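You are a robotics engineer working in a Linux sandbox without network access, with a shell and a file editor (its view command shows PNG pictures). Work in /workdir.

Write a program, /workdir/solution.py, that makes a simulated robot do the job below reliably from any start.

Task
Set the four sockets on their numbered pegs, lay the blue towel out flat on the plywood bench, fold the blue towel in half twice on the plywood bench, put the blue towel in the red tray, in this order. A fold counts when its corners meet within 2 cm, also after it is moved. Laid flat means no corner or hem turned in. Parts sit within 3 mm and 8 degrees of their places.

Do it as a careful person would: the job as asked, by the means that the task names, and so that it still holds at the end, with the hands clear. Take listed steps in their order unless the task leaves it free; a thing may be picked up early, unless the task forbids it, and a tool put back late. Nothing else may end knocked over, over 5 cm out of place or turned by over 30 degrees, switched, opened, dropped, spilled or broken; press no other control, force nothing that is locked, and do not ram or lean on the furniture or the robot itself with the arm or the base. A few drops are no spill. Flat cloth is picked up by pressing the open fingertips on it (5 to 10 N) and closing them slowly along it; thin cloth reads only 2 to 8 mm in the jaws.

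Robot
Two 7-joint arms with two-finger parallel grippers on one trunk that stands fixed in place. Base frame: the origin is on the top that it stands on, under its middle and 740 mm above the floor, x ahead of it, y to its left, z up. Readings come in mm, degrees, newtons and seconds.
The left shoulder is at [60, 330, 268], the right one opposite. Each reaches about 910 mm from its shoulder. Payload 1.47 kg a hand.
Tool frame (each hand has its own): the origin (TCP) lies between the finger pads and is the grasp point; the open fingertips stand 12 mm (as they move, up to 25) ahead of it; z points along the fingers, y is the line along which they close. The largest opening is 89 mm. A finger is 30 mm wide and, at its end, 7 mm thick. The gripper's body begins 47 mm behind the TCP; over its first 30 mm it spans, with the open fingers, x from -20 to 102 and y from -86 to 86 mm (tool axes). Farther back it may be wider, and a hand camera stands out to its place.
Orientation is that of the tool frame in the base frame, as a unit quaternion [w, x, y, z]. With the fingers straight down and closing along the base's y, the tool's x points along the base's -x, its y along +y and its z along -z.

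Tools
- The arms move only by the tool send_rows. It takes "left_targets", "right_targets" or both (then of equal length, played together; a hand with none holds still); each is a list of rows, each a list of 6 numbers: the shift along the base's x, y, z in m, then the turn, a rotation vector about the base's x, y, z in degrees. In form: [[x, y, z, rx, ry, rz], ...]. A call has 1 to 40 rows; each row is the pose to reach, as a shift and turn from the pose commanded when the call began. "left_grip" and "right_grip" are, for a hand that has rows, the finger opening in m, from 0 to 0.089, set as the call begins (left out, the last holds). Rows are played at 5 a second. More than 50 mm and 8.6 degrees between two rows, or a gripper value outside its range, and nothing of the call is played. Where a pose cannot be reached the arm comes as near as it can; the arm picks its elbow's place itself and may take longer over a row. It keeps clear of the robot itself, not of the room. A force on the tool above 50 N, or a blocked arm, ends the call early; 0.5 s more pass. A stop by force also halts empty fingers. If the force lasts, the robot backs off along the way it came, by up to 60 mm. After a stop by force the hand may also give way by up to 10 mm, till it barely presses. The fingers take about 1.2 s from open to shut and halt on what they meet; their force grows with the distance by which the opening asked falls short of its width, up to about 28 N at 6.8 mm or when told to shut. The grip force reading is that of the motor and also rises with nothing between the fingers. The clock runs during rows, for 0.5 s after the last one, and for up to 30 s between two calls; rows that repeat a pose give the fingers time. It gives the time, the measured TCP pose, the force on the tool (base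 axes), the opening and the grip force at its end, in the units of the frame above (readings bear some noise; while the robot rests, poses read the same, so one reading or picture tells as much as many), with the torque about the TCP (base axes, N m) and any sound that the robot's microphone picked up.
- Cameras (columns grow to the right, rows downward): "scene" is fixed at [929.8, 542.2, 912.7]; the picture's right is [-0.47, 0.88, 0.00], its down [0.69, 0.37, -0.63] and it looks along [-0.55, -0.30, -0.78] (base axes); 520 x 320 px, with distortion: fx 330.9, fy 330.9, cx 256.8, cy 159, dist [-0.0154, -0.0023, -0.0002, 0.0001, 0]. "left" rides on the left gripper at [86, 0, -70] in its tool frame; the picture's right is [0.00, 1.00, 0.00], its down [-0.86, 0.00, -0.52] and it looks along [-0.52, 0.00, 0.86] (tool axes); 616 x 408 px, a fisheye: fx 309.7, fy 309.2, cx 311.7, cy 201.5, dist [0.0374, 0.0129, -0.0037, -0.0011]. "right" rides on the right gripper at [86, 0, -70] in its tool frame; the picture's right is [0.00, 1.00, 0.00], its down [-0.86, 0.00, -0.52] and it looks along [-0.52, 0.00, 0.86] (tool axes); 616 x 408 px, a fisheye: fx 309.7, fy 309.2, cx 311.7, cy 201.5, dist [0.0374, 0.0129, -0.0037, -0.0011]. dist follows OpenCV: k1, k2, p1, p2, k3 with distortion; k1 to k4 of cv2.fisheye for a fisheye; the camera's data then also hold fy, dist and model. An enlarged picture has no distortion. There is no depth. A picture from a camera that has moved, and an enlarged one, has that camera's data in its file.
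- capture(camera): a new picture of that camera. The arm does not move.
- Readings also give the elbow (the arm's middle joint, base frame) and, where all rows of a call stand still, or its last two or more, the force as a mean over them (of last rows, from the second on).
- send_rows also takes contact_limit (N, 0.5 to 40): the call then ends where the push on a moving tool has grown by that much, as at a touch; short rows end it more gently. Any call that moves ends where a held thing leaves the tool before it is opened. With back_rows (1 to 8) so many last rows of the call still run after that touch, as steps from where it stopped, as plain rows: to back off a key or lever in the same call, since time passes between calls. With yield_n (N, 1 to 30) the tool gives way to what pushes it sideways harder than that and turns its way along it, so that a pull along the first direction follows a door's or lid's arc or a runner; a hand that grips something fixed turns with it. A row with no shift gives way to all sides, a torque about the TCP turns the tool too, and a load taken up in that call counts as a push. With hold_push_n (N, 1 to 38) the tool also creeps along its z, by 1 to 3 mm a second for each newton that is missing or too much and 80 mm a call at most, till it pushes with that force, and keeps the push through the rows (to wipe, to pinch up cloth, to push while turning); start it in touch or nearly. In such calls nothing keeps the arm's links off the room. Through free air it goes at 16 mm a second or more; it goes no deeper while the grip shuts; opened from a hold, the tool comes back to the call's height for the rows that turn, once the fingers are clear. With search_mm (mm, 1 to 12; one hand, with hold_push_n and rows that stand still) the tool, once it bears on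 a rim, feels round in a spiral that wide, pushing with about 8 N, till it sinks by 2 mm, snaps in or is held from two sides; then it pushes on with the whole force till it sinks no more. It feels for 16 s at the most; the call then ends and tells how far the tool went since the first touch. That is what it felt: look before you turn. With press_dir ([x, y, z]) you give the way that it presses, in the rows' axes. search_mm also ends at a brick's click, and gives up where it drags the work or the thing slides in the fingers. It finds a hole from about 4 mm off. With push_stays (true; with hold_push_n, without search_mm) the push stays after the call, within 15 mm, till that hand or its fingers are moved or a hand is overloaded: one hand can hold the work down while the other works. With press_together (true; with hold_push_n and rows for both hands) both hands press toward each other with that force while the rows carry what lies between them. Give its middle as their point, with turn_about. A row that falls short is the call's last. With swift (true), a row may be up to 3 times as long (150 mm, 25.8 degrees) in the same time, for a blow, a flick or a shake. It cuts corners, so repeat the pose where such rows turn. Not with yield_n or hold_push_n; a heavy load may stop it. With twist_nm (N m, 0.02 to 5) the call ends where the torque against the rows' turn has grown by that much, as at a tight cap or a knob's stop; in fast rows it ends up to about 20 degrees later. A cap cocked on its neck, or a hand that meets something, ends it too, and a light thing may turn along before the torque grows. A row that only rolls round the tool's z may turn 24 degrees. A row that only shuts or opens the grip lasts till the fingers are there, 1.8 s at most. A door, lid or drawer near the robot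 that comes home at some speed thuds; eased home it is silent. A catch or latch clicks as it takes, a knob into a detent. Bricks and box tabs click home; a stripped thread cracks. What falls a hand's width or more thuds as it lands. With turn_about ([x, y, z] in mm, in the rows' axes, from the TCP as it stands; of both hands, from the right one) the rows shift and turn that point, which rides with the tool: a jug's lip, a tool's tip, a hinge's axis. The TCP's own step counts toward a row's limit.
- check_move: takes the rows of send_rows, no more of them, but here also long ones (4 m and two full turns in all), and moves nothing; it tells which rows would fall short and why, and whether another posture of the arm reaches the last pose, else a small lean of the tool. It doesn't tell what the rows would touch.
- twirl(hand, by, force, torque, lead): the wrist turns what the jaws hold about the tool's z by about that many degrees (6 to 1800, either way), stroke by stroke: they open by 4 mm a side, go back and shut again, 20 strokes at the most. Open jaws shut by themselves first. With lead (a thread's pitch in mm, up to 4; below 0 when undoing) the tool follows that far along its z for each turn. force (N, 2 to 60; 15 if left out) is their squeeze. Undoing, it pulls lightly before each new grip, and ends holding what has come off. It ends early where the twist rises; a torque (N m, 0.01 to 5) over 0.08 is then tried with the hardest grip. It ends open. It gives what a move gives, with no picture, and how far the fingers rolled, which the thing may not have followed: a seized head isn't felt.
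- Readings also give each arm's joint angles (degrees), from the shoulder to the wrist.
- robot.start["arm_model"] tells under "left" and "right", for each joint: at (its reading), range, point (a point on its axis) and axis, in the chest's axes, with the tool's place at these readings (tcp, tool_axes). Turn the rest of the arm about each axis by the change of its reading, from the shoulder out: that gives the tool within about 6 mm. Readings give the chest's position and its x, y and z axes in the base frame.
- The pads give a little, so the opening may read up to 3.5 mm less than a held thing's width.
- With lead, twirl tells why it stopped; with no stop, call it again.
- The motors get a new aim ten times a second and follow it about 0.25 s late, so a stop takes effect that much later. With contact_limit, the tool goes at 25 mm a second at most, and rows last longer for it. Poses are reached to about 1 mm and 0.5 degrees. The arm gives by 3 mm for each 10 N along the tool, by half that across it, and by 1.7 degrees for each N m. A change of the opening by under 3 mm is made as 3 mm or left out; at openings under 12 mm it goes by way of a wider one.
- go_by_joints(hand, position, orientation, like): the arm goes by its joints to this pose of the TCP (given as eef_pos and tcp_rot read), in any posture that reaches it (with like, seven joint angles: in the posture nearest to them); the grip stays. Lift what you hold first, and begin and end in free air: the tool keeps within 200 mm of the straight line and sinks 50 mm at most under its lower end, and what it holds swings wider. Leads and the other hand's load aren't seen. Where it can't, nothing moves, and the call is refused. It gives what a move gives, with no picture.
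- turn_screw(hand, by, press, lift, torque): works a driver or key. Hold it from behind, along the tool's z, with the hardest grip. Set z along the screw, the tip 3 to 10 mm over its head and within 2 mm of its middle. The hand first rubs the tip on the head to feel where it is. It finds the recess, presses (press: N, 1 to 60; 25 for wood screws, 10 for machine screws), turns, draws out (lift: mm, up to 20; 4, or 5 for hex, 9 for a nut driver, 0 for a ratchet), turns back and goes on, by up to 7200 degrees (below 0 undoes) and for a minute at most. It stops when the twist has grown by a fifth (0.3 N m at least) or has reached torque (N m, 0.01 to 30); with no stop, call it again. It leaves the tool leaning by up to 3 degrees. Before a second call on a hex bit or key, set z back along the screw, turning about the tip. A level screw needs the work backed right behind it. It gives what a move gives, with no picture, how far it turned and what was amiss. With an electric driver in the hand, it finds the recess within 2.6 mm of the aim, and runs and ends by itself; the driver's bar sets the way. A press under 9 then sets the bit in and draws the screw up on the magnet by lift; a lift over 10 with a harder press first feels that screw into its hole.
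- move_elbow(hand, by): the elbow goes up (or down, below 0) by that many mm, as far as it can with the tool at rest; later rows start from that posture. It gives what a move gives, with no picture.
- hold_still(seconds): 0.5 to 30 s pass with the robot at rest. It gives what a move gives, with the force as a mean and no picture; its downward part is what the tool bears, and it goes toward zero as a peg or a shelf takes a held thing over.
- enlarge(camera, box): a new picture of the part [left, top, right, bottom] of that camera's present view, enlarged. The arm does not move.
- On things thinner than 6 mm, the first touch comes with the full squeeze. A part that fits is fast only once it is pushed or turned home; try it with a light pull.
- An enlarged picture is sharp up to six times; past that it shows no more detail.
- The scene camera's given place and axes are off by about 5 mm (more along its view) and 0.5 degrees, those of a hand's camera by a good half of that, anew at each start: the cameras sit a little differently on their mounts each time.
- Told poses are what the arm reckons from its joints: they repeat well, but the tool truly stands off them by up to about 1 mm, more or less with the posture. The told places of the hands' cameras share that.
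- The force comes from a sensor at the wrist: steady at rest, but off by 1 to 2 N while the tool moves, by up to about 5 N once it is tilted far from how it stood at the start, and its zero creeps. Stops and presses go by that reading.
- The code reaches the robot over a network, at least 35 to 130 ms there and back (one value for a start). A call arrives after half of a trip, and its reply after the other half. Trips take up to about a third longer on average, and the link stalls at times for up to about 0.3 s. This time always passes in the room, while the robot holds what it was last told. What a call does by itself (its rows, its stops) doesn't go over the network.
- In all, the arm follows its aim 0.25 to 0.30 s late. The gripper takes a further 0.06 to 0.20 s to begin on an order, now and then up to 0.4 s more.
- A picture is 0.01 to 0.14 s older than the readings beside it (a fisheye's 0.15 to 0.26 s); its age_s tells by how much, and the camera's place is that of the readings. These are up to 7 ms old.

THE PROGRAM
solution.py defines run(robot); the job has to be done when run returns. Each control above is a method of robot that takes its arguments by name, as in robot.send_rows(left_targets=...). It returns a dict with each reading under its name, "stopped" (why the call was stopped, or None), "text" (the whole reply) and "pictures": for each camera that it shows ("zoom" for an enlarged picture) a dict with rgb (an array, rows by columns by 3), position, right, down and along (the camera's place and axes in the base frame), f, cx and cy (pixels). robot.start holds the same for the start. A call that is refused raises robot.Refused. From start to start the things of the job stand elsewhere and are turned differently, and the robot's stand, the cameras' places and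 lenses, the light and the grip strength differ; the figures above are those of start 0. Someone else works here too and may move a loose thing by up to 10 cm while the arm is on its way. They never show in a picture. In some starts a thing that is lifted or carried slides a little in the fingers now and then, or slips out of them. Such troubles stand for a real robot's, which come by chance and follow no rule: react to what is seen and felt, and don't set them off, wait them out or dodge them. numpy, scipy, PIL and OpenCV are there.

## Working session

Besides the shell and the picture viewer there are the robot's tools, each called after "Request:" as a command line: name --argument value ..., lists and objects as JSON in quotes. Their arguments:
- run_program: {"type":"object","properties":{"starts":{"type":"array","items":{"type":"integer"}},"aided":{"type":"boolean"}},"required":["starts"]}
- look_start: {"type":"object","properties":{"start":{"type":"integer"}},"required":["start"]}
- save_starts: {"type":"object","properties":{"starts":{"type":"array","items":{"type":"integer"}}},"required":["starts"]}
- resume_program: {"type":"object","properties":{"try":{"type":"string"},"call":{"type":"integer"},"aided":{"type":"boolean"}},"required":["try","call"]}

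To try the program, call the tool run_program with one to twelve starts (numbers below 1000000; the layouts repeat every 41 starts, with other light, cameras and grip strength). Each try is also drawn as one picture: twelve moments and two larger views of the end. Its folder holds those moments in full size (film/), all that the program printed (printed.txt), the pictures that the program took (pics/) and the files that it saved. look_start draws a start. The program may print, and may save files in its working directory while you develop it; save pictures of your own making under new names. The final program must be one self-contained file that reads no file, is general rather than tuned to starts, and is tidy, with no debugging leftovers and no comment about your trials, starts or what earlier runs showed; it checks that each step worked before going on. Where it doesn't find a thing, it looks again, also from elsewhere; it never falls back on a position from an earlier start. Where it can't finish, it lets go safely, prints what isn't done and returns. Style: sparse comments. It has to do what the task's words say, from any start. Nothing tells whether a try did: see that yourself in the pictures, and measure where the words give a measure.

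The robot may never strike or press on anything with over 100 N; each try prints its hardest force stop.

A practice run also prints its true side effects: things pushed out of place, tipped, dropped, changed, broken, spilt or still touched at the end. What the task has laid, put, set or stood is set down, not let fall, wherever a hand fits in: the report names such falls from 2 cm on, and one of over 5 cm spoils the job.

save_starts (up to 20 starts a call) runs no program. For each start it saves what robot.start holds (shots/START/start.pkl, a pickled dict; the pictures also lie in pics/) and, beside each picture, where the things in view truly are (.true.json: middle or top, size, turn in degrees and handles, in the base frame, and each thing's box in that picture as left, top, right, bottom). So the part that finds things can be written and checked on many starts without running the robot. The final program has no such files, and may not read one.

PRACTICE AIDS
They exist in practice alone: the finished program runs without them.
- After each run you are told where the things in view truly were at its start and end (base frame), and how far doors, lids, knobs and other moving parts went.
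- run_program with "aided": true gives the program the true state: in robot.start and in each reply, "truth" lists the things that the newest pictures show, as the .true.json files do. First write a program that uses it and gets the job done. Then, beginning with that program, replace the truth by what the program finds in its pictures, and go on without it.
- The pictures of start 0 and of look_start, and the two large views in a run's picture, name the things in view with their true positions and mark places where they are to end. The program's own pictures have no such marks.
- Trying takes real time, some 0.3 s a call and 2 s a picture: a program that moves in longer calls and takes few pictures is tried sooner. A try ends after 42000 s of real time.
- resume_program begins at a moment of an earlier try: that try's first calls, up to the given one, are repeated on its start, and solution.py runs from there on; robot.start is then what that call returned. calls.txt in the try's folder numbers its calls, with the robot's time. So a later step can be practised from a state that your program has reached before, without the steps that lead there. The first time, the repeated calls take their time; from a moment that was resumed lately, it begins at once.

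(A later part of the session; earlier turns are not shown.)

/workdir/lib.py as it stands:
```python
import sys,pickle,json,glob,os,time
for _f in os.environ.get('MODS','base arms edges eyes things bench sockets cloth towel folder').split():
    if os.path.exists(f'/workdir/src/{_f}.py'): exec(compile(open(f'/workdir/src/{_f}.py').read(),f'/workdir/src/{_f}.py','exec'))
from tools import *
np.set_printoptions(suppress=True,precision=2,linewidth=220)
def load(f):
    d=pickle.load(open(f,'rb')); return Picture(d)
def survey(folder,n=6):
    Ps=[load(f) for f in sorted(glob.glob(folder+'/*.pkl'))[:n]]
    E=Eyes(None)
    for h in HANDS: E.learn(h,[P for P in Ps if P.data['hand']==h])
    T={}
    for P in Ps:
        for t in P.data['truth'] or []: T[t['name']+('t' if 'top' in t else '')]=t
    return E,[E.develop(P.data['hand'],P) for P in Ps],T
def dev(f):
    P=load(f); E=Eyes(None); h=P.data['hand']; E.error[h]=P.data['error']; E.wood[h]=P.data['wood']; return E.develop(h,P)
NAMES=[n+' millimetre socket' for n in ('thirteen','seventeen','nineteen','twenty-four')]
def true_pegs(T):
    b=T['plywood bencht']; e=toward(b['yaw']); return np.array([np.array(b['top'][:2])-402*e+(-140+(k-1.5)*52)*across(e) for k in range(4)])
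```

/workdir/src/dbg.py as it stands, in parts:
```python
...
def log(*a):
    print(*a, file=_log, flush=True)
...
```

```bash
cd /workdir && sed -n '250,300p' runs/107_start13/log.txt | grep -v "HALT\|'hold_push" | cut -c1-250; cat exp/e51.py; sed -n '215,290p' runs/107_start2/log.txt | grep -v "HALT\|'hold_push\|89.0}" | cut -c1-250
```

```text
    {'left': 50.0}  l t 542.1 [313.4 119.6 149.4] [-36.   0.   0.] F [-0.1  0.2  0. ] w 49.9 0.0 q [-24 -43  60 149  42  63 -30] ez 500.1
    {'left': 0}  l t 547.8 [313.2 119.2  46. ] [-36.   0.   0.] F [-0.5  0.2  0. ] w 0.0 19.9 q [-40 -29  86 154  50  39 -32] ez 526.0
    {'left': 50.0}  l t 549.2 [312.9 119.2  39.4] [-36.   0.   0.] F [-0.6  0.2  0.1] w 49.9 0.1 q [-42 -28  89 154  51  38 -33] ez 527.1
    {'left': 0}  l t 555.5 [313.8 119.   29.4] [-36.   0.  -0.] F [-0.4 -1.5  4.1] w 7.0 5.7 q [-46 -27  94 154  51  35 -33] ez 528.2
[555.5 #52 cpu0.8] take  -> {left: ([312.4 119.8  24.  -35.9   0.   -0. ], Spot)}
[555.5 #52] STEP gather
[555.5 #52] STEP catch
    {'right': 89.0}  r t 564.4 [ 280.1 -158.9  301.9] [-97.   7.  60.] F [-0.1 -0.2  0.4] w 88.9 0.1 q [-50 -66  23 162  72 116  63] ez 431.2
[565.6 #53 cpu0.1] find_tail  -> None
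    TAIL [[312, 4, 496], [305, -63, 501]] hold z 668.0
    {'right': 89.0}  r t 571.7 [ 280.3 -158.8  301.4] [-97.   7.  60.] F [-0.7  0.2  0.2] w 88.9 0.0 q [-51 -66  24 163  72 117  63] ez 428.9
    {'right': 89.0}  r t 574.5 [ 388.1 -152.1  376.1] [-67. -23.  55.] F [-0.6  0.8  0.1] w 88.9 0.0 q [-58 -16  46 117  58 113  54] ez 559.8
    {'right': 89.0}  r t 577.2 [ 452.2 -104.7  374.6] [-37. -48.  36.] F [-0.6  0.4  0. ] w 88.9 0.0 q [-33  33  58  79  26 111  68] ez 498.9
[578.4 #56 cpu0.3] find_tail  -> Tail([326.  -2. 406.] d1.1 [ 40 -32   8  45] c18)
    TAIL [[313, 7, 416], [304, -60, 420]] hold z 588.0
    {'right': 89.0}  r t 583.2 [442.1 -87.1 377.8] [-40. -46.  39.] F [-0.5 -0.2 -0.1] w 88.9 0.1 q [-36  29  60  85  29 106  69] ez 512.0
    {'right': 89.0}  r t 586.1 [ 370.7 -137.6  383.7] [-70. -20.  56.] F [-1.   0.4  0.2] w 88.9 0.0 q [-62 -27  46 122  65 118  54] ez 544.9
    {'right': 89.0}  r t 588.9 [ 271.5 -132.1  389.8] [-100.   11.   59.] F [-0.8  0.2  0.2] w 88.9 0.0 q [-54 -74  18 153  77 125  80] ez 397.9
[590.1 #59 cpu0.3] find_tail  -> Tail([300.  26. 418.] d0.0 [ 60 -16  24  45] c10)
    TAIL [[303, 15, 416], [345, -37, 419]] hold z 588.0
    {'right': 89.0}  r t 596.5 [ 307.4 -158.4  390.5] [-97.   7.  60.] F [-0.5  0.   0.2] w 88.9 0.0 q [-56 -59  22 146  73 122  70] ez 459.0
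    {'right': 89.0}  r t 599.3 [ 383.9 -146.   386.9] [-67. -23.  55.] F [-0.6  0.1  0.2] w 88.9 0.0 q [-61 -19  48 117  60 116  54] ez 557.1
    {'right': 89.0}  r t 602.1 [ 440.2 -185.8  363.6] [-37. -48.  36.] F [-0.6 -0.1  0. ] w 88.9 0.0 q [-46  30  61  85  23 116  60] ez 508.0
[603.2 #62 cpu0.4] find_tail  -> Tail([286. -52. 407.] d0.5 [ 50 -40  16  45] c19)
    TAIL [[317, -1, 415], [266, -40, 416]] hold z 588.0
    {'right': 89.0}  r t 610.1 [ 483.2 -110.2  378.6] [-32. -51.  31.] F [-1.   0.2 -0.1] w 88.9 0.0 q [-22  46  58  60  18 120  72] ez 453.1
    {'right': 89.0}  r t 613.0 [ 433.  -153.7  372.8] [-62. -28.  53.] F [-0.4  0.3  0.1] w 88.9 0.0 q [-64   2  63 106  48 105  59] ez 560.0
    {'right': 89.0}  r t 615.8 [ 347.5 -200.   367.9] [-92.   2.  60.] F [-0.5  0.4  0. ] w 88.9 0.1 q [-67 -45  32 139  69 122  56] ez 506.0
[616.9 #65 cpu0.4] find_tail  -> Tail([312.  19. 414.] d0.7 [ 55 -24  16  45] c15)
    TAIL [[305, 17, 415], [333, -39, 416]] hold z 588.0
    {'right': 89.0}  r t 623.6 [ 305.5 -165.2  386.2] [-96.   6.  60.] F [-0.3  0.2  0.5] w 88.9 0.0 q [-62 -60  25 146  73 127  66] ez 457.1
    {'right': 89.0}  r t 626.6 [ 389.4 -152.2  385.1] [-66. -25.  55.] F [-0.6  0.1  0.4] w 88.9 0.0 q [-70 -19  55 115  61 118  52] ez 553.9
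    {'right': 89.0}  r t 629.4 [ 445.5 -175.7  363.8] [-36. -49.  35.] F [-0.7  0.6 -0.3] w 88.9 0.1 q [-45  35  66  82  20 115  64] ez 495.1
[630.5 #68 cpu0.5] find_tail  -> Tail([292. -51. 406.] d0.2 [ 50 -40  16  45] c20)
    TAIL [[271, -38, 414], [319, 1, 415]] hold z 588.0
    {'right': 89.0}  r t 637.2 [ 481.8 -107.1  378.1] [-33. -50.  33.] F [-0.6 -0.1  0.3] w 88.9 0.0 q [-26  47  63  63  16 117  75] ez 452.2
    {'right': 89.0}  r t 640.7 [ 426.5 -154.9  373.9] [-63. -27.  53.] F [-0.2 -0.2  0.3] w 88.9 0.1 q [-81  -3  76 108  52 108  57] ez 561.0
    {'right': 89.0}  r t 643.5 [ 331.7 -194.6  371.9] [-93.   3.  60.] F [-0.3 -0.4  0. ] w 88.9 0.1 q [-70 -51  31 141  70 127  56] ez 486.9
[644.6 #71 cpu0.2] find_tail  -> Tail([301.  25. 417.] d0.4 [ 75 -16  24  45] c14)
    TAIL [[329, -38, 414], [303, 17, 415]] hold z 588.0
    {'right': 0}  r t 651.4 [298.6  29.4 433.7] [-85.  -9. 108.] F [-0.6 -0.2  0.2] w 3.1 25.6 q [-31 -47  50 158 138 113  67] ez 492.0
    {'left': 30}  l t 659.0 [299.1  83.9 337.6] [90.  0.  0.] F [-0.1  0.1  0.1] w 29.6 0.0 q [-38 -58  48 121  41 102  93] ez 455.0
[660.4 #71] STEP catch
    {'left': 89.0}  l t 674.8 [279.3 160.1 298.7] [ 97.   7. -60.] F [-1.   0.7  0.7] w 88.9 0.0 q [-47 -64  21 163  71 113  63] ez 439.0
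[675.9 #72 cpu0.1] find_tail  -> None
    TAIL [[310, -39, 558], [296, -57, 587]] hold z 858.0
    {'left': 89.0}  l t 682.4 [279.5 160.1 299.1] [ 97.   7. -60.] F [-1.   0.8  0.7] w 88.9 0.1 q [-48 -65  22 163  71 114  62] ez 436.0
    {'left': 89.0}  l t 685.1 [358.8 147.9 398.3] [ 67. -23. -55.] F [-1.3  0.3  0.8] w 88.9 0.0 q [-50 -21  36 120  60 117  56] ez 556.0
_f1 = _fmt
def _fmt(v):
    if isinstance(v, Tail): return f"Tail({v.tip.round()} d{v.doubt:.1f} {v.guess} c{v.cost:.0f})"
    return _f1(v)
trace(ClothHands, "find_tail", "tauten", args=False)
_ft = ClothHands.find_tail
def _ft2(self, *a):
    r = _ft(self, *a)
    if truth(self.arms, "towel"): C = corners(self.arms); log("    TAIL", C[np.argsort(C[:, 2])[:2]].astype(int).tolist(), "hold z", max(self.arms.aim[h][2] for h in HANDS).round())
    return r
ClothHands.find_tail = _ft2
[418.7 #46 cpu0.3] find_tail  -> Tail([310. -87. 375.] d0.5 [160   8  -8  45] c2)
    TAIL [[312, -89, 375], [354, -122, 379]] hold z 668.0
    {'right': 0}  r t 426.9 [318.6 -87.1 394.2] [-25. -98.  46.] F [ 0.3 -0.5  0.3] w 2.0 28.2 q [-44  41  68 112  52 117  64] ez 477.0
    {'left': 30}  l t 434.7 [299.9  51.7 340.1] [90.  0.  0.] F [0.2 0.6 0.8] w 30.5 0.1 q [-20 -39  48 118  28  90 112] ez 516.9
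[436.8 #46] STEP catch
LOW ELBOW left [-181.2, 158.9, 307.9] [-30.8 -91.4  26.4 172.7  87.7 104.6  90.9]
[453.3 #47 cpu0.1] find_tail  -> None
    TAIL [[348, -149, 557], [316, -170, 591]] hold z 858.0
LOW ELBOW left [-178.2, 153.7, 301.9] [-31.9 -92.5  26.8 173.   88.6 105.9  91.1]
[467.5 #50 cpu0.3] find_tail  -> Tail([304. -29. 390.] d3.8 [ 60 -24  -8  37] c15)
    TAIL [[348, -148, 457], [316, -169, 492]] hold z 758.0
[478.2 #53 cpu0.4] find_tail  -> Tail([302. -20. 411.] d0.5 [ 15  40 -16  45] c22)
    TAIL [[313, -159, 457], [280, -166, 491]] hold z 758.0
    {'left': 0}  l t 486.4 [303.6 -31.7 423.8] [  20. -101.  -37.] F [0.2 0.4 1.1] w 2.5 28.1 q [-28  54  76 102  50 101  74] ez 432.0
[494.8 #53 cpu0.0] tauten  -> 342.90
    {'right': 30}  r t 496.2 [ 300.2 -232.3  340.1] [-90.  -0.  -0.] F [ 0.1 -0.1  0.4] w 30.0 0.1 q [-55 -68  37 130  36 109  63] ez 417.0
[498.3 #53] STEP catch
[509.2 #54 cpu0.1] find_tail  -> None
    TAIL [[269, -125, 519], [323, -136, 530]] hold z 858.0
[521.9 #57 cpu0.3] find_tail  -> Tail([ 303. -137.  380.] d5.3 [150   8   0  45] c11)
    TAIL [[269, -125, 419], [322, -136, 429]] hold z 758.0
[534.1 #60 cpu0.3] find_tail  -> Tail([ 246. -104.  420.] d1.3 [100   8  24  45] c8)
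    TAIL [[243, -104, 419], [283, -138, 430]] hold z 758.0
    {'right': 0}  r t 540.2 [ 248.6 -100.8  437. ] [-75. -28. 104.] F [0.  0.1 1. ] w 2.5 28.0 q [-43 -43  29 163 103 140  62] ez 512.9
[550.2 #60 cpu0.0] tauten  -> 337.47
    {'left': 30}  l t 551.7 [300.2 108.6 339.8] [90.  0.  0.] F [-0.1  0.4  0.7] w 29.5 0.0 q [-107   32  158  126  -12   85  145] ez 540.8
[553.0 #60] STEP catch
[557.0 #60 cpu0.0] unwind (left, [200. 620. 300.  60.   0.   0.], (-64, -32, 0, 134, 0, 78, 0)) -> None
LOW ELBOW left [-134.1, 103.9, 274.9] [-44.5 -97.7  28.7 172.3  92.7 119.1  90.6]
[569.2 #61 cpu0.1] find_tail  -> None
    TAIL [[295, -128, 554], [291, -109, 579]] hold z 858.0
LOW ELBOW left [-149.0, 119.1, 286.1] [-40.6 -95.5  28.  172.3  91.  114.8  90. ]
[584.3 #64 cpu0.3] find_tail  -> Tail([340. -17. 418.] d0.1 [160 -40  16  45] c16)
    TAIL [[295, -128, 455], [291, -108, 479]] hold z 758.0
[596.0 #67 cpu0.3] find_tail  -> Tail([344.  32. 406.] d1.3 [85  0  0 45] c11)
    TAIL [[351, -111, 455], [332, -100, 479]] hold z 758.0
    {'left': 0}  l t 601.8 [344.6  36.5 424.8] [  80.  -19. -106.] F [0.4 0.2 1.1] w 0.0 23.1 q [-92  52 116 148  81  56  49] ez 466.0
[615.4 #70 cpu0.2] find_tail  -> Tail([329. -16. 420.] d0.1 [170 -40  16  45] c13)
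    TAIL [[307, -129, 455], [297, -108, 479]] hold z 758.0
    {'left': 0}  l t 622.2 [326.9 -25.9 433.6] [  20. -101.  -37.] F [0.2 0.9 1.2] w 2.5 28.2 q [-27  56  77  97  49 102  78] ez 419.9
[631.7 #70 cpu0.0] tauten  -> 336.43
    {'right': 30}  r t 632.9 [ 300.1 -228.3  340.7] [-90.   0.  -0.] F [ 0.2 -0.1 -0.3] w 30.5 0.1 q [-55 -68  37 130  36 109  64] ez 415.0
[634.2 #70] TROUBLE in gather: no two corners were found
```

```bash
cd /workdir && for s in 0 1 12 13 17 2 21 26 3 6 7; do grep -A1 "LOOK Sheet(area 9" runs/107_start$s/log.txt | grep -v "^--" | paste - - | sed -E 's/^\[[0-9.]+ (#[0-9]+)\] LOOK Sheet\(area ([0-9.]+) box ([0-9x]+).*faults (\[[^]]*\]).*T (\[\[.*\]\]) ([0-9.]+) ([0-9.]+) 01.*13: (.*)/\1 \2 \3 \4 open \6 top \7 \8/' | awk -v s=$s '{k=$NF $(NF-1); if (k!=p) print s, $0; p=k}'; done; H=290 K=1 python3 looks.py 4 107_7:51,53,57 107_12:61,63 107_13:41,47 107_17:54 107_21:54,56 107_6:60,62
```

```text
0 #44 97.7 455x291 [0.3 1.  0.8 0.8] open 0.98 top 9.0 [451, 447, 287, 291, 534, 534]
1 #40 96.8 452x294 [1.5 0.7 0.6 1.5] open 0.97 top 22.0 [451, 453, 273, 294, 541, 527]
1 #42 96.6 455x292 [0.5 0.4 0.6 0.4] open 0.97 top 8.0 [453, 447, 289, 294, 549, 524]
12 #58 92.6 459x293 [1.4 3.6 3.8 0.6] open 0.92 top 37.0 [435, 442, 229, 296, 524, 495]
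12 #61 97.2 457x291 [1.2 2.  2.  0.6] open 0.97 top 14.0 [450, 446, 253, 285, 537, 506]
12 #63 97.4 456x291 [1.1 1.6 1.5 0.5] open 0.97 top 14.0 [453, 441, 258, 286, 541, 505]
13 #41 97.2 454x292 [1.3 0.9 0.5 1.3] open 0.98 top 21.0 [454, 445, 291, 276, 539, 524]
13 #47 97.7 458x292 [0.6 0.8 0.5 0.9] open 0.99 top 15.0 [451, 445, 292, 286, 545, 521]
17 #54 97.4 456x291 [0.7 1.4 0.9 0.4] open 0.98 top 12.0 [446, 442, 280, 290, 537, 518]
2 #39 96.9 454x292 [1.  0.5 0.6 1. ] open 0.97 top 17.0 [442, 453, 280, 297, 542, 524]
2 #41 97.5 454x293 [0.4 0.4 0.5 0.5] open 0.98 top 12.0 [441, 457, 291, 297, 542, 531]
21 #54 95.1 459x289 [1.1 1.7 1.6 0.7] open 0.95 top 25.0 [456, 440, 287, 269, 540, 514]
21 #56 95.6 459x288 [0.9 0.7 0.4 0.6] open 0.96 top 9.0 [449, 443, 286, 289, 547, 514]
26 #52 91.1 454x290 [0.7 4.1 4.1 0.5] open 0.91 top 21.0 [445, 453, 220, 290, 496, 534]
26 #55 98.7 456x291 [0.5 0.6 0.6 0.4] open 0.99 top 10.0 [451, 453, 286, 289, 535, 536]
3 #39 97.3 461x290 [0.7 0.5 0.4 0.7] open 0.98 top 10.0 [449, 454, 283, 296, 546, 526]
6 #60 90.6 453x287 [2.4 1.7 0.7 2.3] open 0.91 top 24.0 [431, 456, 238, 292, 519, 512]
6 #62 93.9 463x292 [1.6 1.2 0.7 0.5] open 0.94 top 18.0 [426, 453, 286, 292, 539, 511]
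6 #67 95.4 453x292 [0.4 3.6 3.6 1.9] open 0.96 top 19.0 [444, 415, 290, 226, 468, 529]
7 #51 96.9 455x293 [1.  2.3 2.3 0.6] open 0.98 top 19.0 [445, 451, 260, 296, 539, 515]
7 #53 97.7 455x293 [0.8 1.2 1.2 0.6] open 0.99 top 14.0 [450, 451, 273, 296, 549, 516]
7 #55 97.9 455x293 [0.5 1.2 0.4 0.6] open 0.99 top 6.0 [450, 444, 281, 296, 548, 516]
7 #57 98.3 454x292 [0.5 1.4 0.6 0.6] open 0.99 top 5.0 [451, 444, 283, 296, 549, 516]
```

View /workdir/tmp/m.png

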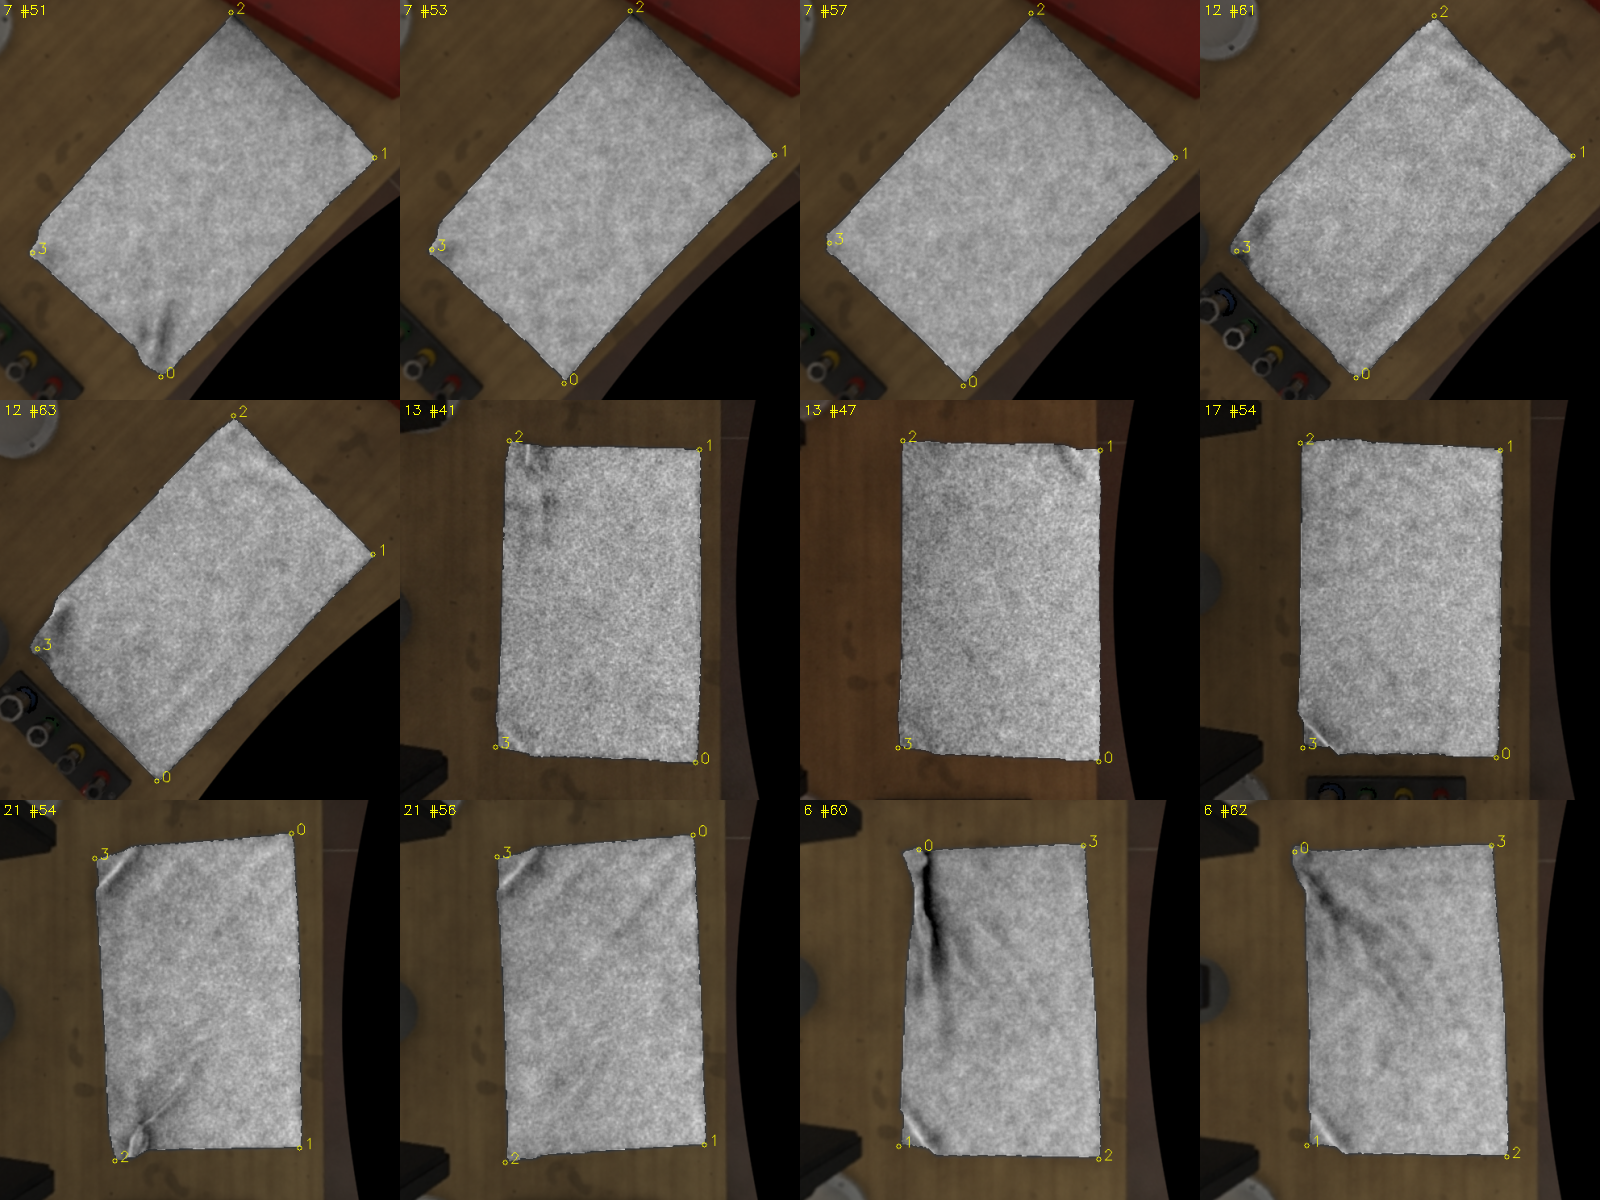

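```bash
cd /workdir && for d in runs/10[0-7]_* runs/09[1-9]_*; do grep -q HANG $d/log.txt 2>/dev/null && python3 - $d <<'E'
import sys,re,numpy as np
L=open(sys.argv[1]+'/log.txt').read().split('\n'); C=None; P={}
for i,l in enumerate(L):
    if 'LOOK' in l:
        m=re.search(r'T (\[\[.*\]\])',L[i+1]); C=np.array(eval(m.group(1)),float) if m else None
    m=re.search(r"\{'left': 0, 'right': 0\}.* ([lr]) t [\d.]+ \[([^\]]*)\]",l)
    if m: P[m.group(1)]=np.array(m.group(2).split(),float)[:2]
    if 'HANG' in l:
        H=np.array(eval(re.search(r'T (\[\[.*\]\])',l).group(1)),float)
        if np.linalg.norm(H[0]-H[1])<90 and C is not None and len(P)==2:
            C2=C[:,:2]; d=lambda a,b:np.linalg.norm(a-b)
            a,b=sorted(P.values(),key=lambda p:d(p,(C2[0]+C2[1])/2))
            u=(C2[0]-C2[1])/d(C2[0],C2[1]); v=(C2[3]-C2[2])/d(C2[3],C2[2])
            e=(H[0]+H[1]-H[2]-H[3])[:2]; e/=np.linalg.norm(e); f=(a-b)/d(a,b)
            print(sys.argv[1][5:],'diag',round(d(C2[0],C2[2])-d(C2[1],C2[3])),'pred dz01,dz32',round(2*(a-(C2[0]+C2[1])/2)@u),round(2*(b-(C2[3]+C2[2])/2)@v),'real',H[0,2]-H[1,2],H[3,2]-H[2,2],'| pred lat',round((C2[0]-C2[1])@f),round((C2[3]-C2[2])@f),'real',round((H[0]-H[1])[:2]@e),round((H[3]-H[2])[:2]@e),'z',H[:,2])
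    if 'REL' in l: print('     ',l.strip())
E
done
```

```text
102_start7 diag 16 pred dz01,dz32 1 -4 real 0.0 2.0 | pred lat 17 25 real 10 14 z [30. 30. 29. 31.]
103_start7 diag 16 pred dz01,dz32 1 3 real 0.0 2.0 | pred lat 11 19 real 9 15 z [30. 30. 29. 31.]
104_start7 diag 16 pred dz01,dz32 -2 1 real 0.0 2.0 | pred lat 11 18 real 9 15 z [31. 31. 29. 31.]
105_start7 diag 16 pred dz01,dz32 -14 0 real -23.0 2.0 | pred lat 0 8 real 5 -1 z [26. 49. 30. 32.]
      REL once near [[1.0, 7.0], [4.0, 25.0]] far [[-2.0, 0.0], [-2.0, 1.0]]
      REL (out,n) nearUp nearLow farLow farUp [[3, -6], [-1, 15], [-1, -4], [-1, -4]] MAX 22
      REL (out,n) nearUp nearLow farLow farUp [[3, -6], [-1, 15], [-1, -4], [-1, -4]] MAX 22
106_start3 diag 31 pred dz01,dz32 -7 14 real -4.0 0.0 | pred lat 10 18 real 13 16 z [21. 25. 35. 35.]
      REL once near [[3.0, 4.0], [-6.0, -1.0]] far [[-2.0, 0.0], [11.0, -2.0]]
107_start1 diag 25 pred dz01,dz32 -17 9 real -20.0 1.0 | pred lat 1 6 real -1 -1 z [26. 46. 30. 31.]
107_start13 diag 24 pred dz01,dz32 -15 12 real -2.0 6.0 | pred lat 3 -2 real 12 9 z [29. 31. 30. 36.]
      REL once near [[-2.0, 5.0], [1.0, 15.0]] far [[19.0, 6.0], [0.0, 0.0]]
107_start2 diag 12 pred dz01,dz32 -4 5 real -4.0 -1.0 | pred lat 2 8 real 4 10 z [30. 34. 29. 28.]
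107_start21 diag 34 pred dz01,dz32 -15 12 real 0.0 8.0 | pred lat 10 14 real 12 12 z [31. 31. 31. 39.]
      REL once near [[-2.0, 16.0], [-4.0, 3.0]] far [[-3.0, 0.0], [28.0, 60.0]]
      REL (out,n) nearUp nearLow farLow farUp [[-6, -9], [4, -21], [-19, -16], [20, 47]] MAX 74
      REL (out,n) nearUp nearLow farLow farUp [[-6, -9], [4, -21], [-19, -16], [20, 47]] MAX 74
      REL (out,n) nearUp nearLow farLow farUp [[-15, -42], [-7, -40], [-32, -36], [55, 119]] MAX 177
091_start7 diag 19 pred dz01,dz32 -289 320 real 1.0 41.0 | pred lat 1 -1 real 5 -6 z [25. 24. 23. 64.]
096_start7 diag 16 pred dz01,dz32 -1 2 real 0.0 2.0 | pred lat 10 18 real 10 14 z [30. 30. 28. 30.]
```

```bash
cd /workdir && for s in 7 12; do sed -n '1,/sockets done/p' runs/107_start$s/log.txt | grep "TROUBLE\|choose\|held\|locate" | cut -c1-200; echo; done; cat runs/107_start7/printed.txt | head; sed -n 120,395p src/sockets.py
```

```text
[40.6 #8 cpu0.2] locate (2) -> S2([129.4 147.2  -1.1] tilt 0.4 yaw -36.0)
[40.6 #8 cpu0.1] choose (S2([129.4 147.2  -1.1] tilt 0.4 yaw -36.0), generator) -> (left, [129.4 147.2  37.7   9.  -33.6  -5.3], 27.83, 14, [ 114.9 -118.3   50.8   89.9   -0.1  -34. ])
[55.4 #9 cpu0.1] held (S2([ 114.9 -118.3   52. ] tilt 0.4 yaw 44.9), left, P) -> S2([ 115.5 -120.6   50.8] tilt 1.0 yaw 44.9)
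[77.7 #11 cpu0.2] locate (0) -> S0([75.  15.7 -0.1] tilt 0.2 yaw 43.4)
[77.7 #11 cpu0.1] choose (S0([75.  15.7 -0.1] tilt 0.2 yaw 43.4), generator) -> (right, [ 75.   15.7  37.9  13.4 -23.3  -5.5], 22.86, 14, [ 188.1 -191.1   50.    14.6  -23.2   -6.1])
[92.8 #12 cpu0.4] locate (1) -> S1([ 285.3 -185.5    0.4] tilt 0.3 yaw 3.4)
[92.8 #12 cpu0.2] choose (S1([ 285.3 -185.5    0.4] tilt 0.3 yaw 3.4), generator) -> (right, [ 285.3 -185.5   37.4   33.4  -10.    -6.6], 24.85, 14, [ 151.6 -154.1   49.    74.6   -3.2  -11.6])
[102.8 #13 cpu1.4] held (S1([ 151.6 -154.1   52. ] tilt 0.3 yaw 44.6), right, P) -> S1([ 150.9 -158.3   46.4] tilt 1.4 yaw 44.6)
   HALT stopped in row 3 (right hand): it sank and bears again, or is held from two sides; the commanded pose is now the measured one  {'hold_push_n': 14, 'search_mm': 4, 'press_dir': [0, 0, -1]} r t 
[120.8 #15 cpu0.3] locate (3) -> S3([236.1 -88.8  -0.9] tilt 0.1 yaw 29.2)
[120.8 #15 cpu0.2] choose (S3([236.1 -88.8  -0.9] tilt 0.1 yaw 29.2), generator) -> (right, [236.1 -88.8  35.1  74.2   0.    0. ], 34.79, 14, [ 78.7 -80.9  48.   89.8   0.    0. ])
[133.8 #16 cpu0.2] locate (0) -> S0([75.2 15.7 -0.1] tilt 0.2 yaw 43.3)
[133.8 #16 cpu0.1] choose (S0([75.2 15.7 -0.1] tilt 0.2 yaw 43.3), generator) -> (right, [ 75.2  15.7  37.9  13.3 -23.4  -5.5], 22.86, 14, [ 188.6 -191.6   50.    14.8  -23.2   -6.1])
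[151.1 #18 cpu0.8] locate (3) -> S3([ 236.5 -146.    -1.1] tilt 0.1 yaw 30.5)
[151.1 #18 cpu0.3] choose (S3([ 236.5 -146.    -1.1] tilt 0.1 yaw 30.5), generator) -> (right, [ 236.5 -146.    34.9   75.5    0.     0. ], 34.79, 14, [ 78.7 -80.9  48.   89.8   0.    0. ])
[162.3 #19 cpu0.1] held (S3([ 78.7 -80.9  52. ] tilt 0.1 yaw 44.8), right, P) -> S3([ 78.6 -80.6  52.7] tilt 0.5 yaw 44.8)
[173.9 #21 cpu0.3] locate (0) -> S0([75.2 14.8  0.1] tilt 0.2 yaw 43.8)
[173.9 #21 cpu0.1] choose (S0([75.2 14.8  0.1] tilt 0.2 yaw 43.8), generator) -> (right, [ 75.2  14.8  38.1  13.8 -23.3  -5.7], 22.86, 14, [ 188.6 -191.6   50.    14.8  -23.2   -6.1])
[187.0 #22 cpu0.3] locate (0) -> S0([74.8 14.6 -0. ] tilt 0.2 yaw 44.1)
[187.0 #22 cpu0.1] choose (S0([74.8 14.6 -0. ] tilt 0.2 yaw 44.1), generator) -> (right, [ 74.8  14.6  38.   14.1 -23.3  -5.8], 22.86, 14, [ 188.6 -191.6   50.    14.8  -23.2   -6.1])
[195.4 #23 cpu0.2] locate (0) -> S0([75.3 14.7 -0.1] tilt 0.2 yaw 43.8)
[195.4 #23 cpu0.1] choose (S0([75.3 14.7 -0.1] tilt 0.2 yaw 43.8), generator) -> (right, [ 75.3  14.7  37.9  13.8 -23.3  -5.7], 22.86, 14, [ 188.6 -191.6   50.    14.8  -23.2   -6.1])
[220.1 #24 cpu0.5] locate (0) -> S0([76.  14.1  0. ] tilt 0.2 yaw 44.6)
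[224.3 #24 cpu0.2] choose (S0([76.  14.1  0. ] tilt 0.2 yaw 44.6), generator) -> (right, [ 76.   14.1  38.   14.6 -23.2  -6.1], 22.86, 14, [ 188.6 -191.6   50.    14.8  -23.2   -6.1])
[250.1 #25 cpu0.3] locate (0) -> S0([76.3 13.2 -0.1] tilt 0.2 yaw 45.6)
[254.4 #25 cpu0.1] choose (S0([76.3 13.2 -0.1] tilt 0.2 yaw 45.6), generator) -> (right, [ 76.3  13.2  37.9  15.6 -23.1  -6.5], 22.86, 14, [ 188.6 -191.6   50.    14.8  -23.2   -6.1])
[270.4 #26 cpu0.1] held (S0([ 188.6 -191.6   52. ] tilt 0.2 yaw 44.8), right, P) -> S0([ 187.3 -192.3   52.3] tilt 0.7 yaw 44.8)

[40.4 #8 cpu0.2] locate (0) -> S0([ 83.2 151.2  -0.3] tilt 0.2 yaw -65.8)
[40.4 #8 cpu0.1] choose (S0([ 83.2 151.2  -0.3] tilt 0.2 yaw -65.8), generator) -> (left, [ 83.2 151.2  38.5 -65.8 -13.9  31. ], 22.86, 14, [ 188.4 -191.9   50.8   45.   -24.   -24.1])
[56.9 #9 cpu0.1] held (S0([ 188.4 -191.9   52. ] tilt 0.2 yaw 45.0), left, P) -> S0([ 188.  -192.9   52.1] tilt 0.2 yaw 45.0)
[75.9 #11 cpu0.2] locate (1) -> S1([285.1  18.3   0.2] tilt 0.4 yaw 41.7)
[75.9 #11 cpu0.2] choose (S1([285.1  18.3   0.2] tilt 0.4 yaw 41.7), generator) -> (right, [285.1  18.3  37.2  56.7  -6.6 -10. ], 24.85, 14, [ 152.1 -154.    49.    60.2   -6.   -10.4])
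[86.5 #12 cpu0.1] held (S1([ 152.1 -154.    52. ] tilt 0.4 yaw 45.2), right, P) -> S1([ 151.4 -154.4   51.1] tilt 0.9 yaw 45.2)
[96.9 #14 cpu0.4] locate (2) -> S2([172.5 -24.6  -0.2] tilt 0.2 yaw 94.4)
[96.9 #14 cpu0.3] choose (S2([172.5 -24.6  -0.2] tilt 0.2 yaw 94.4), generator) -> (right, [172.5 -24.6  36.8  64.4  -5.2 -10.8], 27.83, 14, [ 114.7 -118.1   49.   105.1    3.1  -11.6])
[106.8 #15 cpu0.1] held (S2([ 114.7 -118.1   52. ] tilt 0.2 yaw 135.1), right, P) -> S2([ 114.7 -118.1   52. ] tilt 0.2 yaw 135.1)
[125.4 #16 cpu0.1] held (S2([ 114.7 -118.1   52. ] tilt 0.2 yaw 135.1), right, P) -> S2([ 115.  -118.1   52. ] tilt 0.2 yaw 135.1)
[157.6 #17 cpu0.2] locate (3) -> S3([ 103.9 -236.    -1. ] tilt 0.2 yaw 94.8)
[157.6 #17 cpu0.1] choose (S3([ 103.9 -236.    -1. ] tilt 0.2 yaw 94.8), generator) -> (right, [ 103.9 -236.    37.    64.8  -10.2  -21.7], 34.79, 14, [ 78.5 -81.2  50.   15.  -23.2  -6.2])
[169.0 #18 cpu0.1] held (S3([ 78.5 -81.2  52. ] tilt 0.2 yaw 45.0), right, P) -> S3([ 78.5 -81.6  52.4] tilt 0.3 yaw 45.1)
[180.2 #20 cpu0.8] locate (2) -> S2([170.6 -31.1  13.6] tilt 90.5 yaw 154.3)
[180.2 #20 cpu0.2] choose (S2([170.6 -31.1  13.6] tilt 90.5 yaw 154.3), generator) -> (right, [184.8  -1.3  31.3  64.6 -12.9 -27.1], 27.83, 14, [187.8  50.   33.  180.  -60.    0. ])
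[200.9 #21 cpu0.3] locate (2) -> S2([171.4  50.1  -0.6] tilt 0.2 yaw 33.6)
[206.6 #21 cpu0.2] choose (S2([171.4  50.1  -0.6] tilt 0.2 yaw 33.6), generator) -> (right, [171.4  50.1  36.4   3.6 -12.   -0.8], 27.83, 14, [ 114.3 -117.9   49.   105.1    3.1  -11.6])
[222.1 #22 cpu0.1] held (S2([ 114.3 -117.9   52. ] tilt 0.2 yaw 135.1), right, P) -> S2([ 114.4 -120.2   51.8] tilt 0.4 yaw 135.1)

TROUBLE late
        arms, options = self.arms, []
        for hand in HANDS:
            onward = 0 if then is None else min(
                [9.0] + [arms.strain(hand, pitched(then, 48, arms.azimuth(hand, then), p)) for p in PITCHES])
            own = []
            for turn, pitch, back in itertools.product(range(-120, 121, 30), PITCHES[:4], (0, 40)):
                yaw = arms.azimuth(hand, xy) + turn
                p = pitched(xy + back * toward(yaw), z, yaw, pitch)
                cost = min(arms.strain(hand, pitched(xy, GRIP_Z, yaw, pitch)), 20) + arms.strain(hand, p) / 4
                if cost < math.inf:
                    cost += onward + self.switching(hand) + self.crowding(p, opening) + back / 20
                    cost += 4 * self.bench.lookup(self.bench.cloth, xy + np.outer([20, 30, 40], toward(yaw))).mean()
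                    cost += 8 * sum(dist(xy, old) < 30 and abs(wrap(yaw - was)) < 50 for old, was in self.blind)
                    own.append((cost + abs(yaw - arms.aim[hand][3]) / 400, hand, p))
            options += sorted(own, key=lambda o: o[0])[:6]
        options = sorted((o for o in options if o[0] < math.inf), key=lambda o: o[0])
        for _ in range(2 if options else 0):
            for _, hand, p in options:
                self.use(hand)
                way = arms.way(hand, p, self.hop(hand, p))
                if arms.possible({hand: way}) and not arms.attempt({hand: way}, grips={hand: opening}):
                    return hand
            self.worker.park(hand)
        return None

    def measure_rail(self):
        bench = self.bench
        for k in (1.5, 0.5, 2.5):
            hand = self.look_from(bench.rail.peg(k), 190)
            if hand:
                picture = self.eyes.zoom(hand, at(bench.rail.middle, RAIL_TOP), 115)
                guess = Rail.spot([picture]) or bench.rail
                rail, matched = guess.refined(picture, range(4), (5, 3, 1.5, 0.8), (9, 9, 5, 1))
                if matched >= 4:
                    bench.rail = rail
                    return

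    def locate(self, k):
        bench = self.bench
        last = bench.sockets[k].middle[:2] if k in bench.sockets else None

        def places():
            if last is not None:
                yield last
                hand = self.look_from(last, 280)
                if hand:
                    yield from bench.candidates([self.eyes.look(hand)], k)[:2]
            for views in (VIEWS[1:], MORE_VIEWS):
                self.busy = None
                yield from bench.candidates(self.worker.survey(views), k)[:3]

        for xy in places():
            for _ in range(3):
                hand = self.look_from(xy, 115, bench.rail.peg(k), 2 * RADII[k] + 14)
                if not hand:
                    break
                picture = self.eyes.zoom(hand, at(xy, 15), 48)
                socket = Socket.find(picture, k, xy)
                if socket is None:
                    self.blind.append((xy, self.arms.aim[hand][3]))
                    if picture.sample(Grid(xy, 14, 2).points(), woody(picture).astype(np.float32)).mean() > 0.8:
                        break
                elif dist(socket.middle[:2], xy) < 22:
                    return socket
                else:
                    xy = socket.middle[:2]
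        return None

    def crowding(self, p, opening, without=None):
        """A cost for coming near things; without bound where the hand would touch them."""
        points = p[:3] + tool_rot(p).apply(hand_points(opening))
        if (points[:, 2] - self.bench.height(points[:, :2], without, cloth=0)).min() < 1.5:
            return math.inf
        snug = (points[:, 2] < self.bench.height(points[:, :2], without, 9) + 8).mean()
        on_cloth = (points[:, 2] < 55 * self.bench.lookup(self.bench.cloth, points)).any()
        return 15 * snug + 3 * on_cloth + 6 * sum(dist(p, old) < 20 for old in self.spoilt)

    def yaws(self, hand, xy, yaw, period):
        easy = self.arms.easy_yaw(hand, xy, yaw, period)
        return [easy + n * period for n in range(-int(150 / period + 0.5), int(150 / period + 0.5) + 1)]

    def onto_peg(self, socket):
        rail = self.bench.rail
        peg = rail.peg(socket.k)
        for hand, pitch in itertools.product(HANDS, PITCHES):
            z = GRIP_Z + abs(pitch) / 12
            for yaw in self.yaws(hand, socket.foot, socket.yaw(), 15):
                ends = self.yaws(hand, peg, yaw + rail.yaw - socket.yaw(), 90)
                yield (hand, pitched(socket.foot, socket.foot[2] + z, yaw, pitch), 2 * socket.radius, 14,
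                       [pitched(peg, RAIL_TOP + z, end, pitch) for end in ends])

    def passing_on(self, socket):
        """To a place that the other hand reaches as well."""
        places = self.bench.clearing(socket.k, np.array([300.0, 0.0]))
        for hand, pitch in itertools.product(HANDS, PITCHES + (-40, 28)):
            z = GRIP_Z + abs(pitch) / 12
            for yaw, spare in itertools.product(self.yaws(hand, socket.foot, 0, 15), (14, 6)):
                yield (hand, pitched(socket.foot, socket.middle[2] - LENGTH / 2 + z, yaw, pitch), 2 * socket.radius, spare,
                       [pitched(xy, z, self.arms.azimuth(hand, xy), pitch) for xy in places[:3]])

    def standing_up(self, socket):
        """Taken aslant by its sides and swung through a quarter turn."""
        floor = max(0, socket.middle[2] - socket.radius)
        for hand, (turn, pitch, after) in itertools.product(HANDS, ((0, -30, 60), (180, 60, -30))):
            afar = self.arms.shoulder[hand][:2] + 470 * self.arms.outward(hand, socket.middle)
            places = self.bench.clearing(socket.k, socket.middle[:2])[:3] + self.bench.clearing(socket.k, afar)[:4]
            z = floor + skimming(pitch)
            yaw = self.arms.easy_yaw(hand, socket.middle, heading(socket.axis) + turn)
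            grasp = pitched(socket.foot + 33 * socket.axis, z, yaw, pitch)
            ends = [pitched(xy + math.copysign(z - socket.middle[2], turn - 1) * toward(end), 33, end, after)
                    for xy in places for end in self.yaws(hand, xy, 0, 45)]
            yield hand, grasp, 2 * socket.radius, 14, ends

    def laying_down(self, socket):
        """The reverse of standing up, for a socket that is upside down."""
        places = self.bench.clearing(socket.k, socket.middle[:2])[:2] + self.bench.clearing(socket.k, np.array([350.0, 0.0]))[:3]
        for hand, (pitch, after) in itertools.product(HANDS, ((60, -30), (-30, 60))):
            aside = math.copysign(skimming(after) - socket.radius, -pitch)
            ends = [pitched(xy, skimming(after), end, after) for xy in places for end in self.yaws(hand, xy, 0, 45)]
            for yaw in self.yaws(hand, socket.middle, 0, 20):
                grasp = pitched(socket.middle[:2] + aside * toward(yaw), socket.middle[2] + 14, yaw, pitch)
                yield hand, grasp, 2 * socket.radius, 14, ends

    def rolling_out(self, socket):
        """Taken from above by its sides or its ends and laid where it can be stood up."""
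        places = self.bench.clearing(socket.k, socket.middle[:2] + [40, 0])
        floor = max(0, socket.middle[2] - socket.radius)
        for hand, turn, pitch in itertools.product(HANDS, (0, 90, 180, 270), (0, -15)):
            yaw = self.arms.easy_yaw(hand, socket.middle, heading(socket.axis) + turn)
            for shift, spare in itertools.product((0, -7, 7, -13, 13) + (() if turn % 180 else (-21, 21)), (12, 6)):
                xy = socket.middle[:2] + (shift - 24 * math.sin(math.radians(pitch))) * toward(yaw)
                z = 27.5 + abs(pitch) / 5
                ends = [pitched(p, z, self.arms.easy_yaw(hand, p, self.arms.azimuth(hand, p) + turn + a), pitch)
                        for p in places[:4] if dist(p, xy) > 30 for a in (-60, 0, 60)]
                yield hand, pitched(xy, floor + z, yaw, pitch), LENGTH if turn % 180 else 2 * socket.radius, spare, ends

    def carry_way(self, socket, hand, grasp, end, width, over):
        """From the grasp to just over the end, no higher than it takes to clear what stands between."""
        arms, rot = self.arms, tool_rot(grasp)
        skin = [socket.foot + d * socket.axis + socket.rot.apply(at(socket.radius * toward(a), 0))
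                for a in range(0, 360, 30) for d in (0, LENGTH / 2, LENGTH)]
        points = np.r_[hand_points(width), rot.inv().apply(skin - grasp[:3])]
        level = arms.way(hand, end, 999, grasp)[:-1]
        path = level[:1]
        for a, b in zip(level, level[1:]):
            legs = math.ceil(max(dist(a[:2], b[:2]) / 30, (abs(b[3] - a[3]) + dist(a[4:], b[4:])) / 8.3, 1))
            path += list(np.linspace(a, b, 3 * legs + 1)[1:])
        heights = []
        for p in path:
            spots, margin = tool_rot(p).apply(points), min(8, 2 + min(dist(p[:2], q[:2]) for q in (grasp, end)) / 3)
            heights.append(10 + (self.bench.height(p[:2] + spots[:, :2], socket.k, margin) - spots[:, 2]).max())
        heights = ndimage.maximum_filter1d(heights, 7)[::3]
        heights[0], heights[-1] = max(heights[0], grasp[2] + 8), max(heights[-1], end[2] + over)
        heights = np.minimum(np.maximum.accumulate(heights), np.maximum.accumulate(heights[::-1])[::-1])
        return [raised(p, z - p[2]) for p, z in zip(path[::3], heights)] + [raised(end, over)]

    def choose(self, socket, moves):
        arms, options, known = self.arms, [], {}

        def cost(hand, p, opening):
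            key = (hand, opening, *np.round(p, 1))
            if key not in known:
                known[key] = arms.strain(hand, p)
                if known[key] < math.inf:
                    known[key] += self.crowding(p, opening, socket.k)
            return known[key]

        for hand, grasp, width, spare, ends in moves:
            first = cost(hand, grasp, width + spare) + self.switching(hand) + abs(grasp[3] - arms.aim[hand][3]) / 400
            first += 6 / spare + dist(grasp[:2], socket.middle[:2]) / 20
            for end in ends if first < math.inf else ():
                total = first + cost(hand, end, width + 8) + abs(end[3] - grasp[3]) / 300 + dist(end[:2], grasp[:2]) / 400
                if total < math.inf:
                    options.append((total, hand, grasp, width, spare, end))
        refused = set()
        for _, hand, grasp, width, spare, end in sorted(options, key=lambda o: o[0]):
            keys = (hand, *np.round(grasp)), (hand, *np.round(end))
            if len(refused) > 24:
                break
            if refused.isdisjoint(keys):
                self.use(hand)
                way = arms.way(hand, grasp, self.hop(hand, grasp)) + [raised(grasp, z) for z in (6, 12, 20)]
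                if not arms.possible({hand: way}):
                    refused.add(keys[0])
                elif not arms.possible({hand: way + self.carry_way(socket, hand, grasp, end, width, 20) + [end]}):
                    refused.add(keys[1])
                else:
                    return hand, grasp, width, spare, end
        return None

    def hop(self, hand, goal):
        return 115 if dist(self.arms.aim[hand][:2], goal[:2]) < 60 else TRAVEL

    def transfer(self, socket, hand, grasp, width, spare, end, to_peg):
        arms, k = self.arms, socket.k
        peg = self.bench.rail.peg(k)
        self.spoilt.append(grasp)
        arms.move(hand, *arms.way(hand, raised(grasp, 30), self.hop(hand, grasp)), grip=width + spare)
        if not arms.attempt({hand: [grasp]}, contact_limit=8) or arms.pos(hand)[2] < grasp[2] + 3:
            arms.grip(hand, 0)
        if abs(arms.width(hand) - width) < 3:
            grasp = arms.aim[hand]
            try:
                arms.follow({hand: self.carry_way(socket, hand, grasp, end, width, 40 if to_peg else 8)}, speed=75)
                if to_peg:
                    self.insert(self.moved(socket, grasp, arms.aim[hand]), hand)
                else:
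                    self.set_down(hand, end)
            except Trouble:
                if arms.width(hand) > width - 4:
                    self.put_back(self.moved(socket, grasp, arms.aim[hand]), hand, grasp, width)
            socket = self.moved(socket, grasp, arms.aim[hand])
            self.bench.sockets[k] = socket if arms.width(hand) > width - 4 else Socket(k, at(socket.middle, 0))
        arms.grip(hand, max(arms.width(hand), width) + 8)
        arms.withdraw(hand, 115)
        if to_peg and dist(socket.foot[:2], peg) < 8:
            picture = self.eyes.zoom(hand, at(peg, 30), 40)
            seen, mark = Socket(k, at(peg, RAIL_TOP)).fitted(picture, (2.5, 1.2, 0.6), (3, 3, 2), (2, 2, 0.01))
            if mark > 0.55 and self.sits(seen):
                self.bench.sockets[k] = seen
                self.seated.add(k)

    def moved(self, socket, old, new):
        return socket.carried(tool_rot(new) * tool_rot(old).inv(), old[:3], new[:3])

    def set_down(self, hand, end):
        self.arms.attempt({hand: [raised(end, -4)]}, contact_limit=3)

    def put_back(self, socket, hand, place, width):
        arms = self.arms
        if dist(arms.aim[hand][:2], place[:2]) > 5:
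            arms.attempt({hand: self.carry_way(socket, hand, arms.aim[hand], place, width, 8)}, speed=75)
        self.set_down(hand, arms.here(hand, z=place[2]))

    def held(self, socket, hand, picture):
        """Its pose in the fingers, where it may have slid or tipped."""
        rot, tcp = self.arms.rot(hand), self.arms.pos(hand)
        jaws = rot.apply([0, 1, 0])
        socket = Socket(socket.k, socket.foot - ((socket.foot - tcp) @ jaws) * jaws, socket.rot)
        best, mark = socket.refined(picture, (1.5, 0.8, 0.5), (0.8, 0.8, 0.5), (0.7, 0.7, 0.01))
        patches = [m[2] for m in marks(picture, socket.k, socket.foot[2] + 10) if dist(m[0], socket.foot[:2]) < 30]
        for tip, drop in itertools.product((0, -7, 7, -15, 15, -25, 25), (0, 6, 12)) if patches else ():
            if mark > 0.8:
                break
            guess = socket.carried(Rotation.from_rotvec(tip * jaws, degrees=True), socket.middle, socket.middle - drop * UP)
            guess = guess.band_match(picture, max(patches, key=len))[0]
            guess, score = guess.refined(picture, (3, 1.5, 0.8, 0.5), (4, 4, 4), (5, 5, 0.01))
            if score > mark + 0.03:
                best, mark = guess, score
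        return best if mark > 0.5 else socket

    def insert(self, socket, hand):
        arms, bench, k = self.arms, self.bench, socket.k
        over = arms.aim[hand]
        for _ in range(2):
            picture = self.eyes.zoom(hand, (socket.middle + at(bench.rail.peg(k), RAIL_TOP)) / 2, 55)
            socket = self.held(socket, hand, picture)
            bare = [j for j in range(4) if j not in self.seated]
            rail, matched = bench.rail.refined(picture, bare, (2.5, 1.2, 0.6), (3, 3, 0.4, 0.7))
            if matched:
                bench.rail = rail
            upright = Rotation.align_vectors([UP], [socket.axis])[0]
            spin = wrap(bench.rail.yaw - heading((upright * socket.rot).apply([1, 0, 0])), 90)
            turn = Rotation.from_euler("z", spin, degrees=True) * upright
            now = arms.aim[hand]
            home = at(bench.rail.peg(k), RAIL_TOP + bench.rail.lift) + turn.apply(now[:3] - socket.foot)
            home = pose_of(home, turn * tool_rot(now), now[3])
            arms.move(hand, raised(home, 36), raised(home, 18), speed=80)
            arms.attempt({hand: [raised(home, -4)]}, contact_limit=12)
            if arms.pos(hand)[2] > home[2] + 2 and arms.width(hand) > 15:
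                arms.send({hand: [arms.aim[hand]] * 3}, hold_push_n=14, search_mm=4, press_dir=[0, 0, -1])
            if arms.pos(hand)[2] < home[2] + 2.5 or arms.width(hand) < 15:
                return
            arms.move(hand, arms.here(hand, z=over[2]), over, speed=80)
            socket = self.moved(socket, now, over)
        raise Trouble("the socket does not go on")
```

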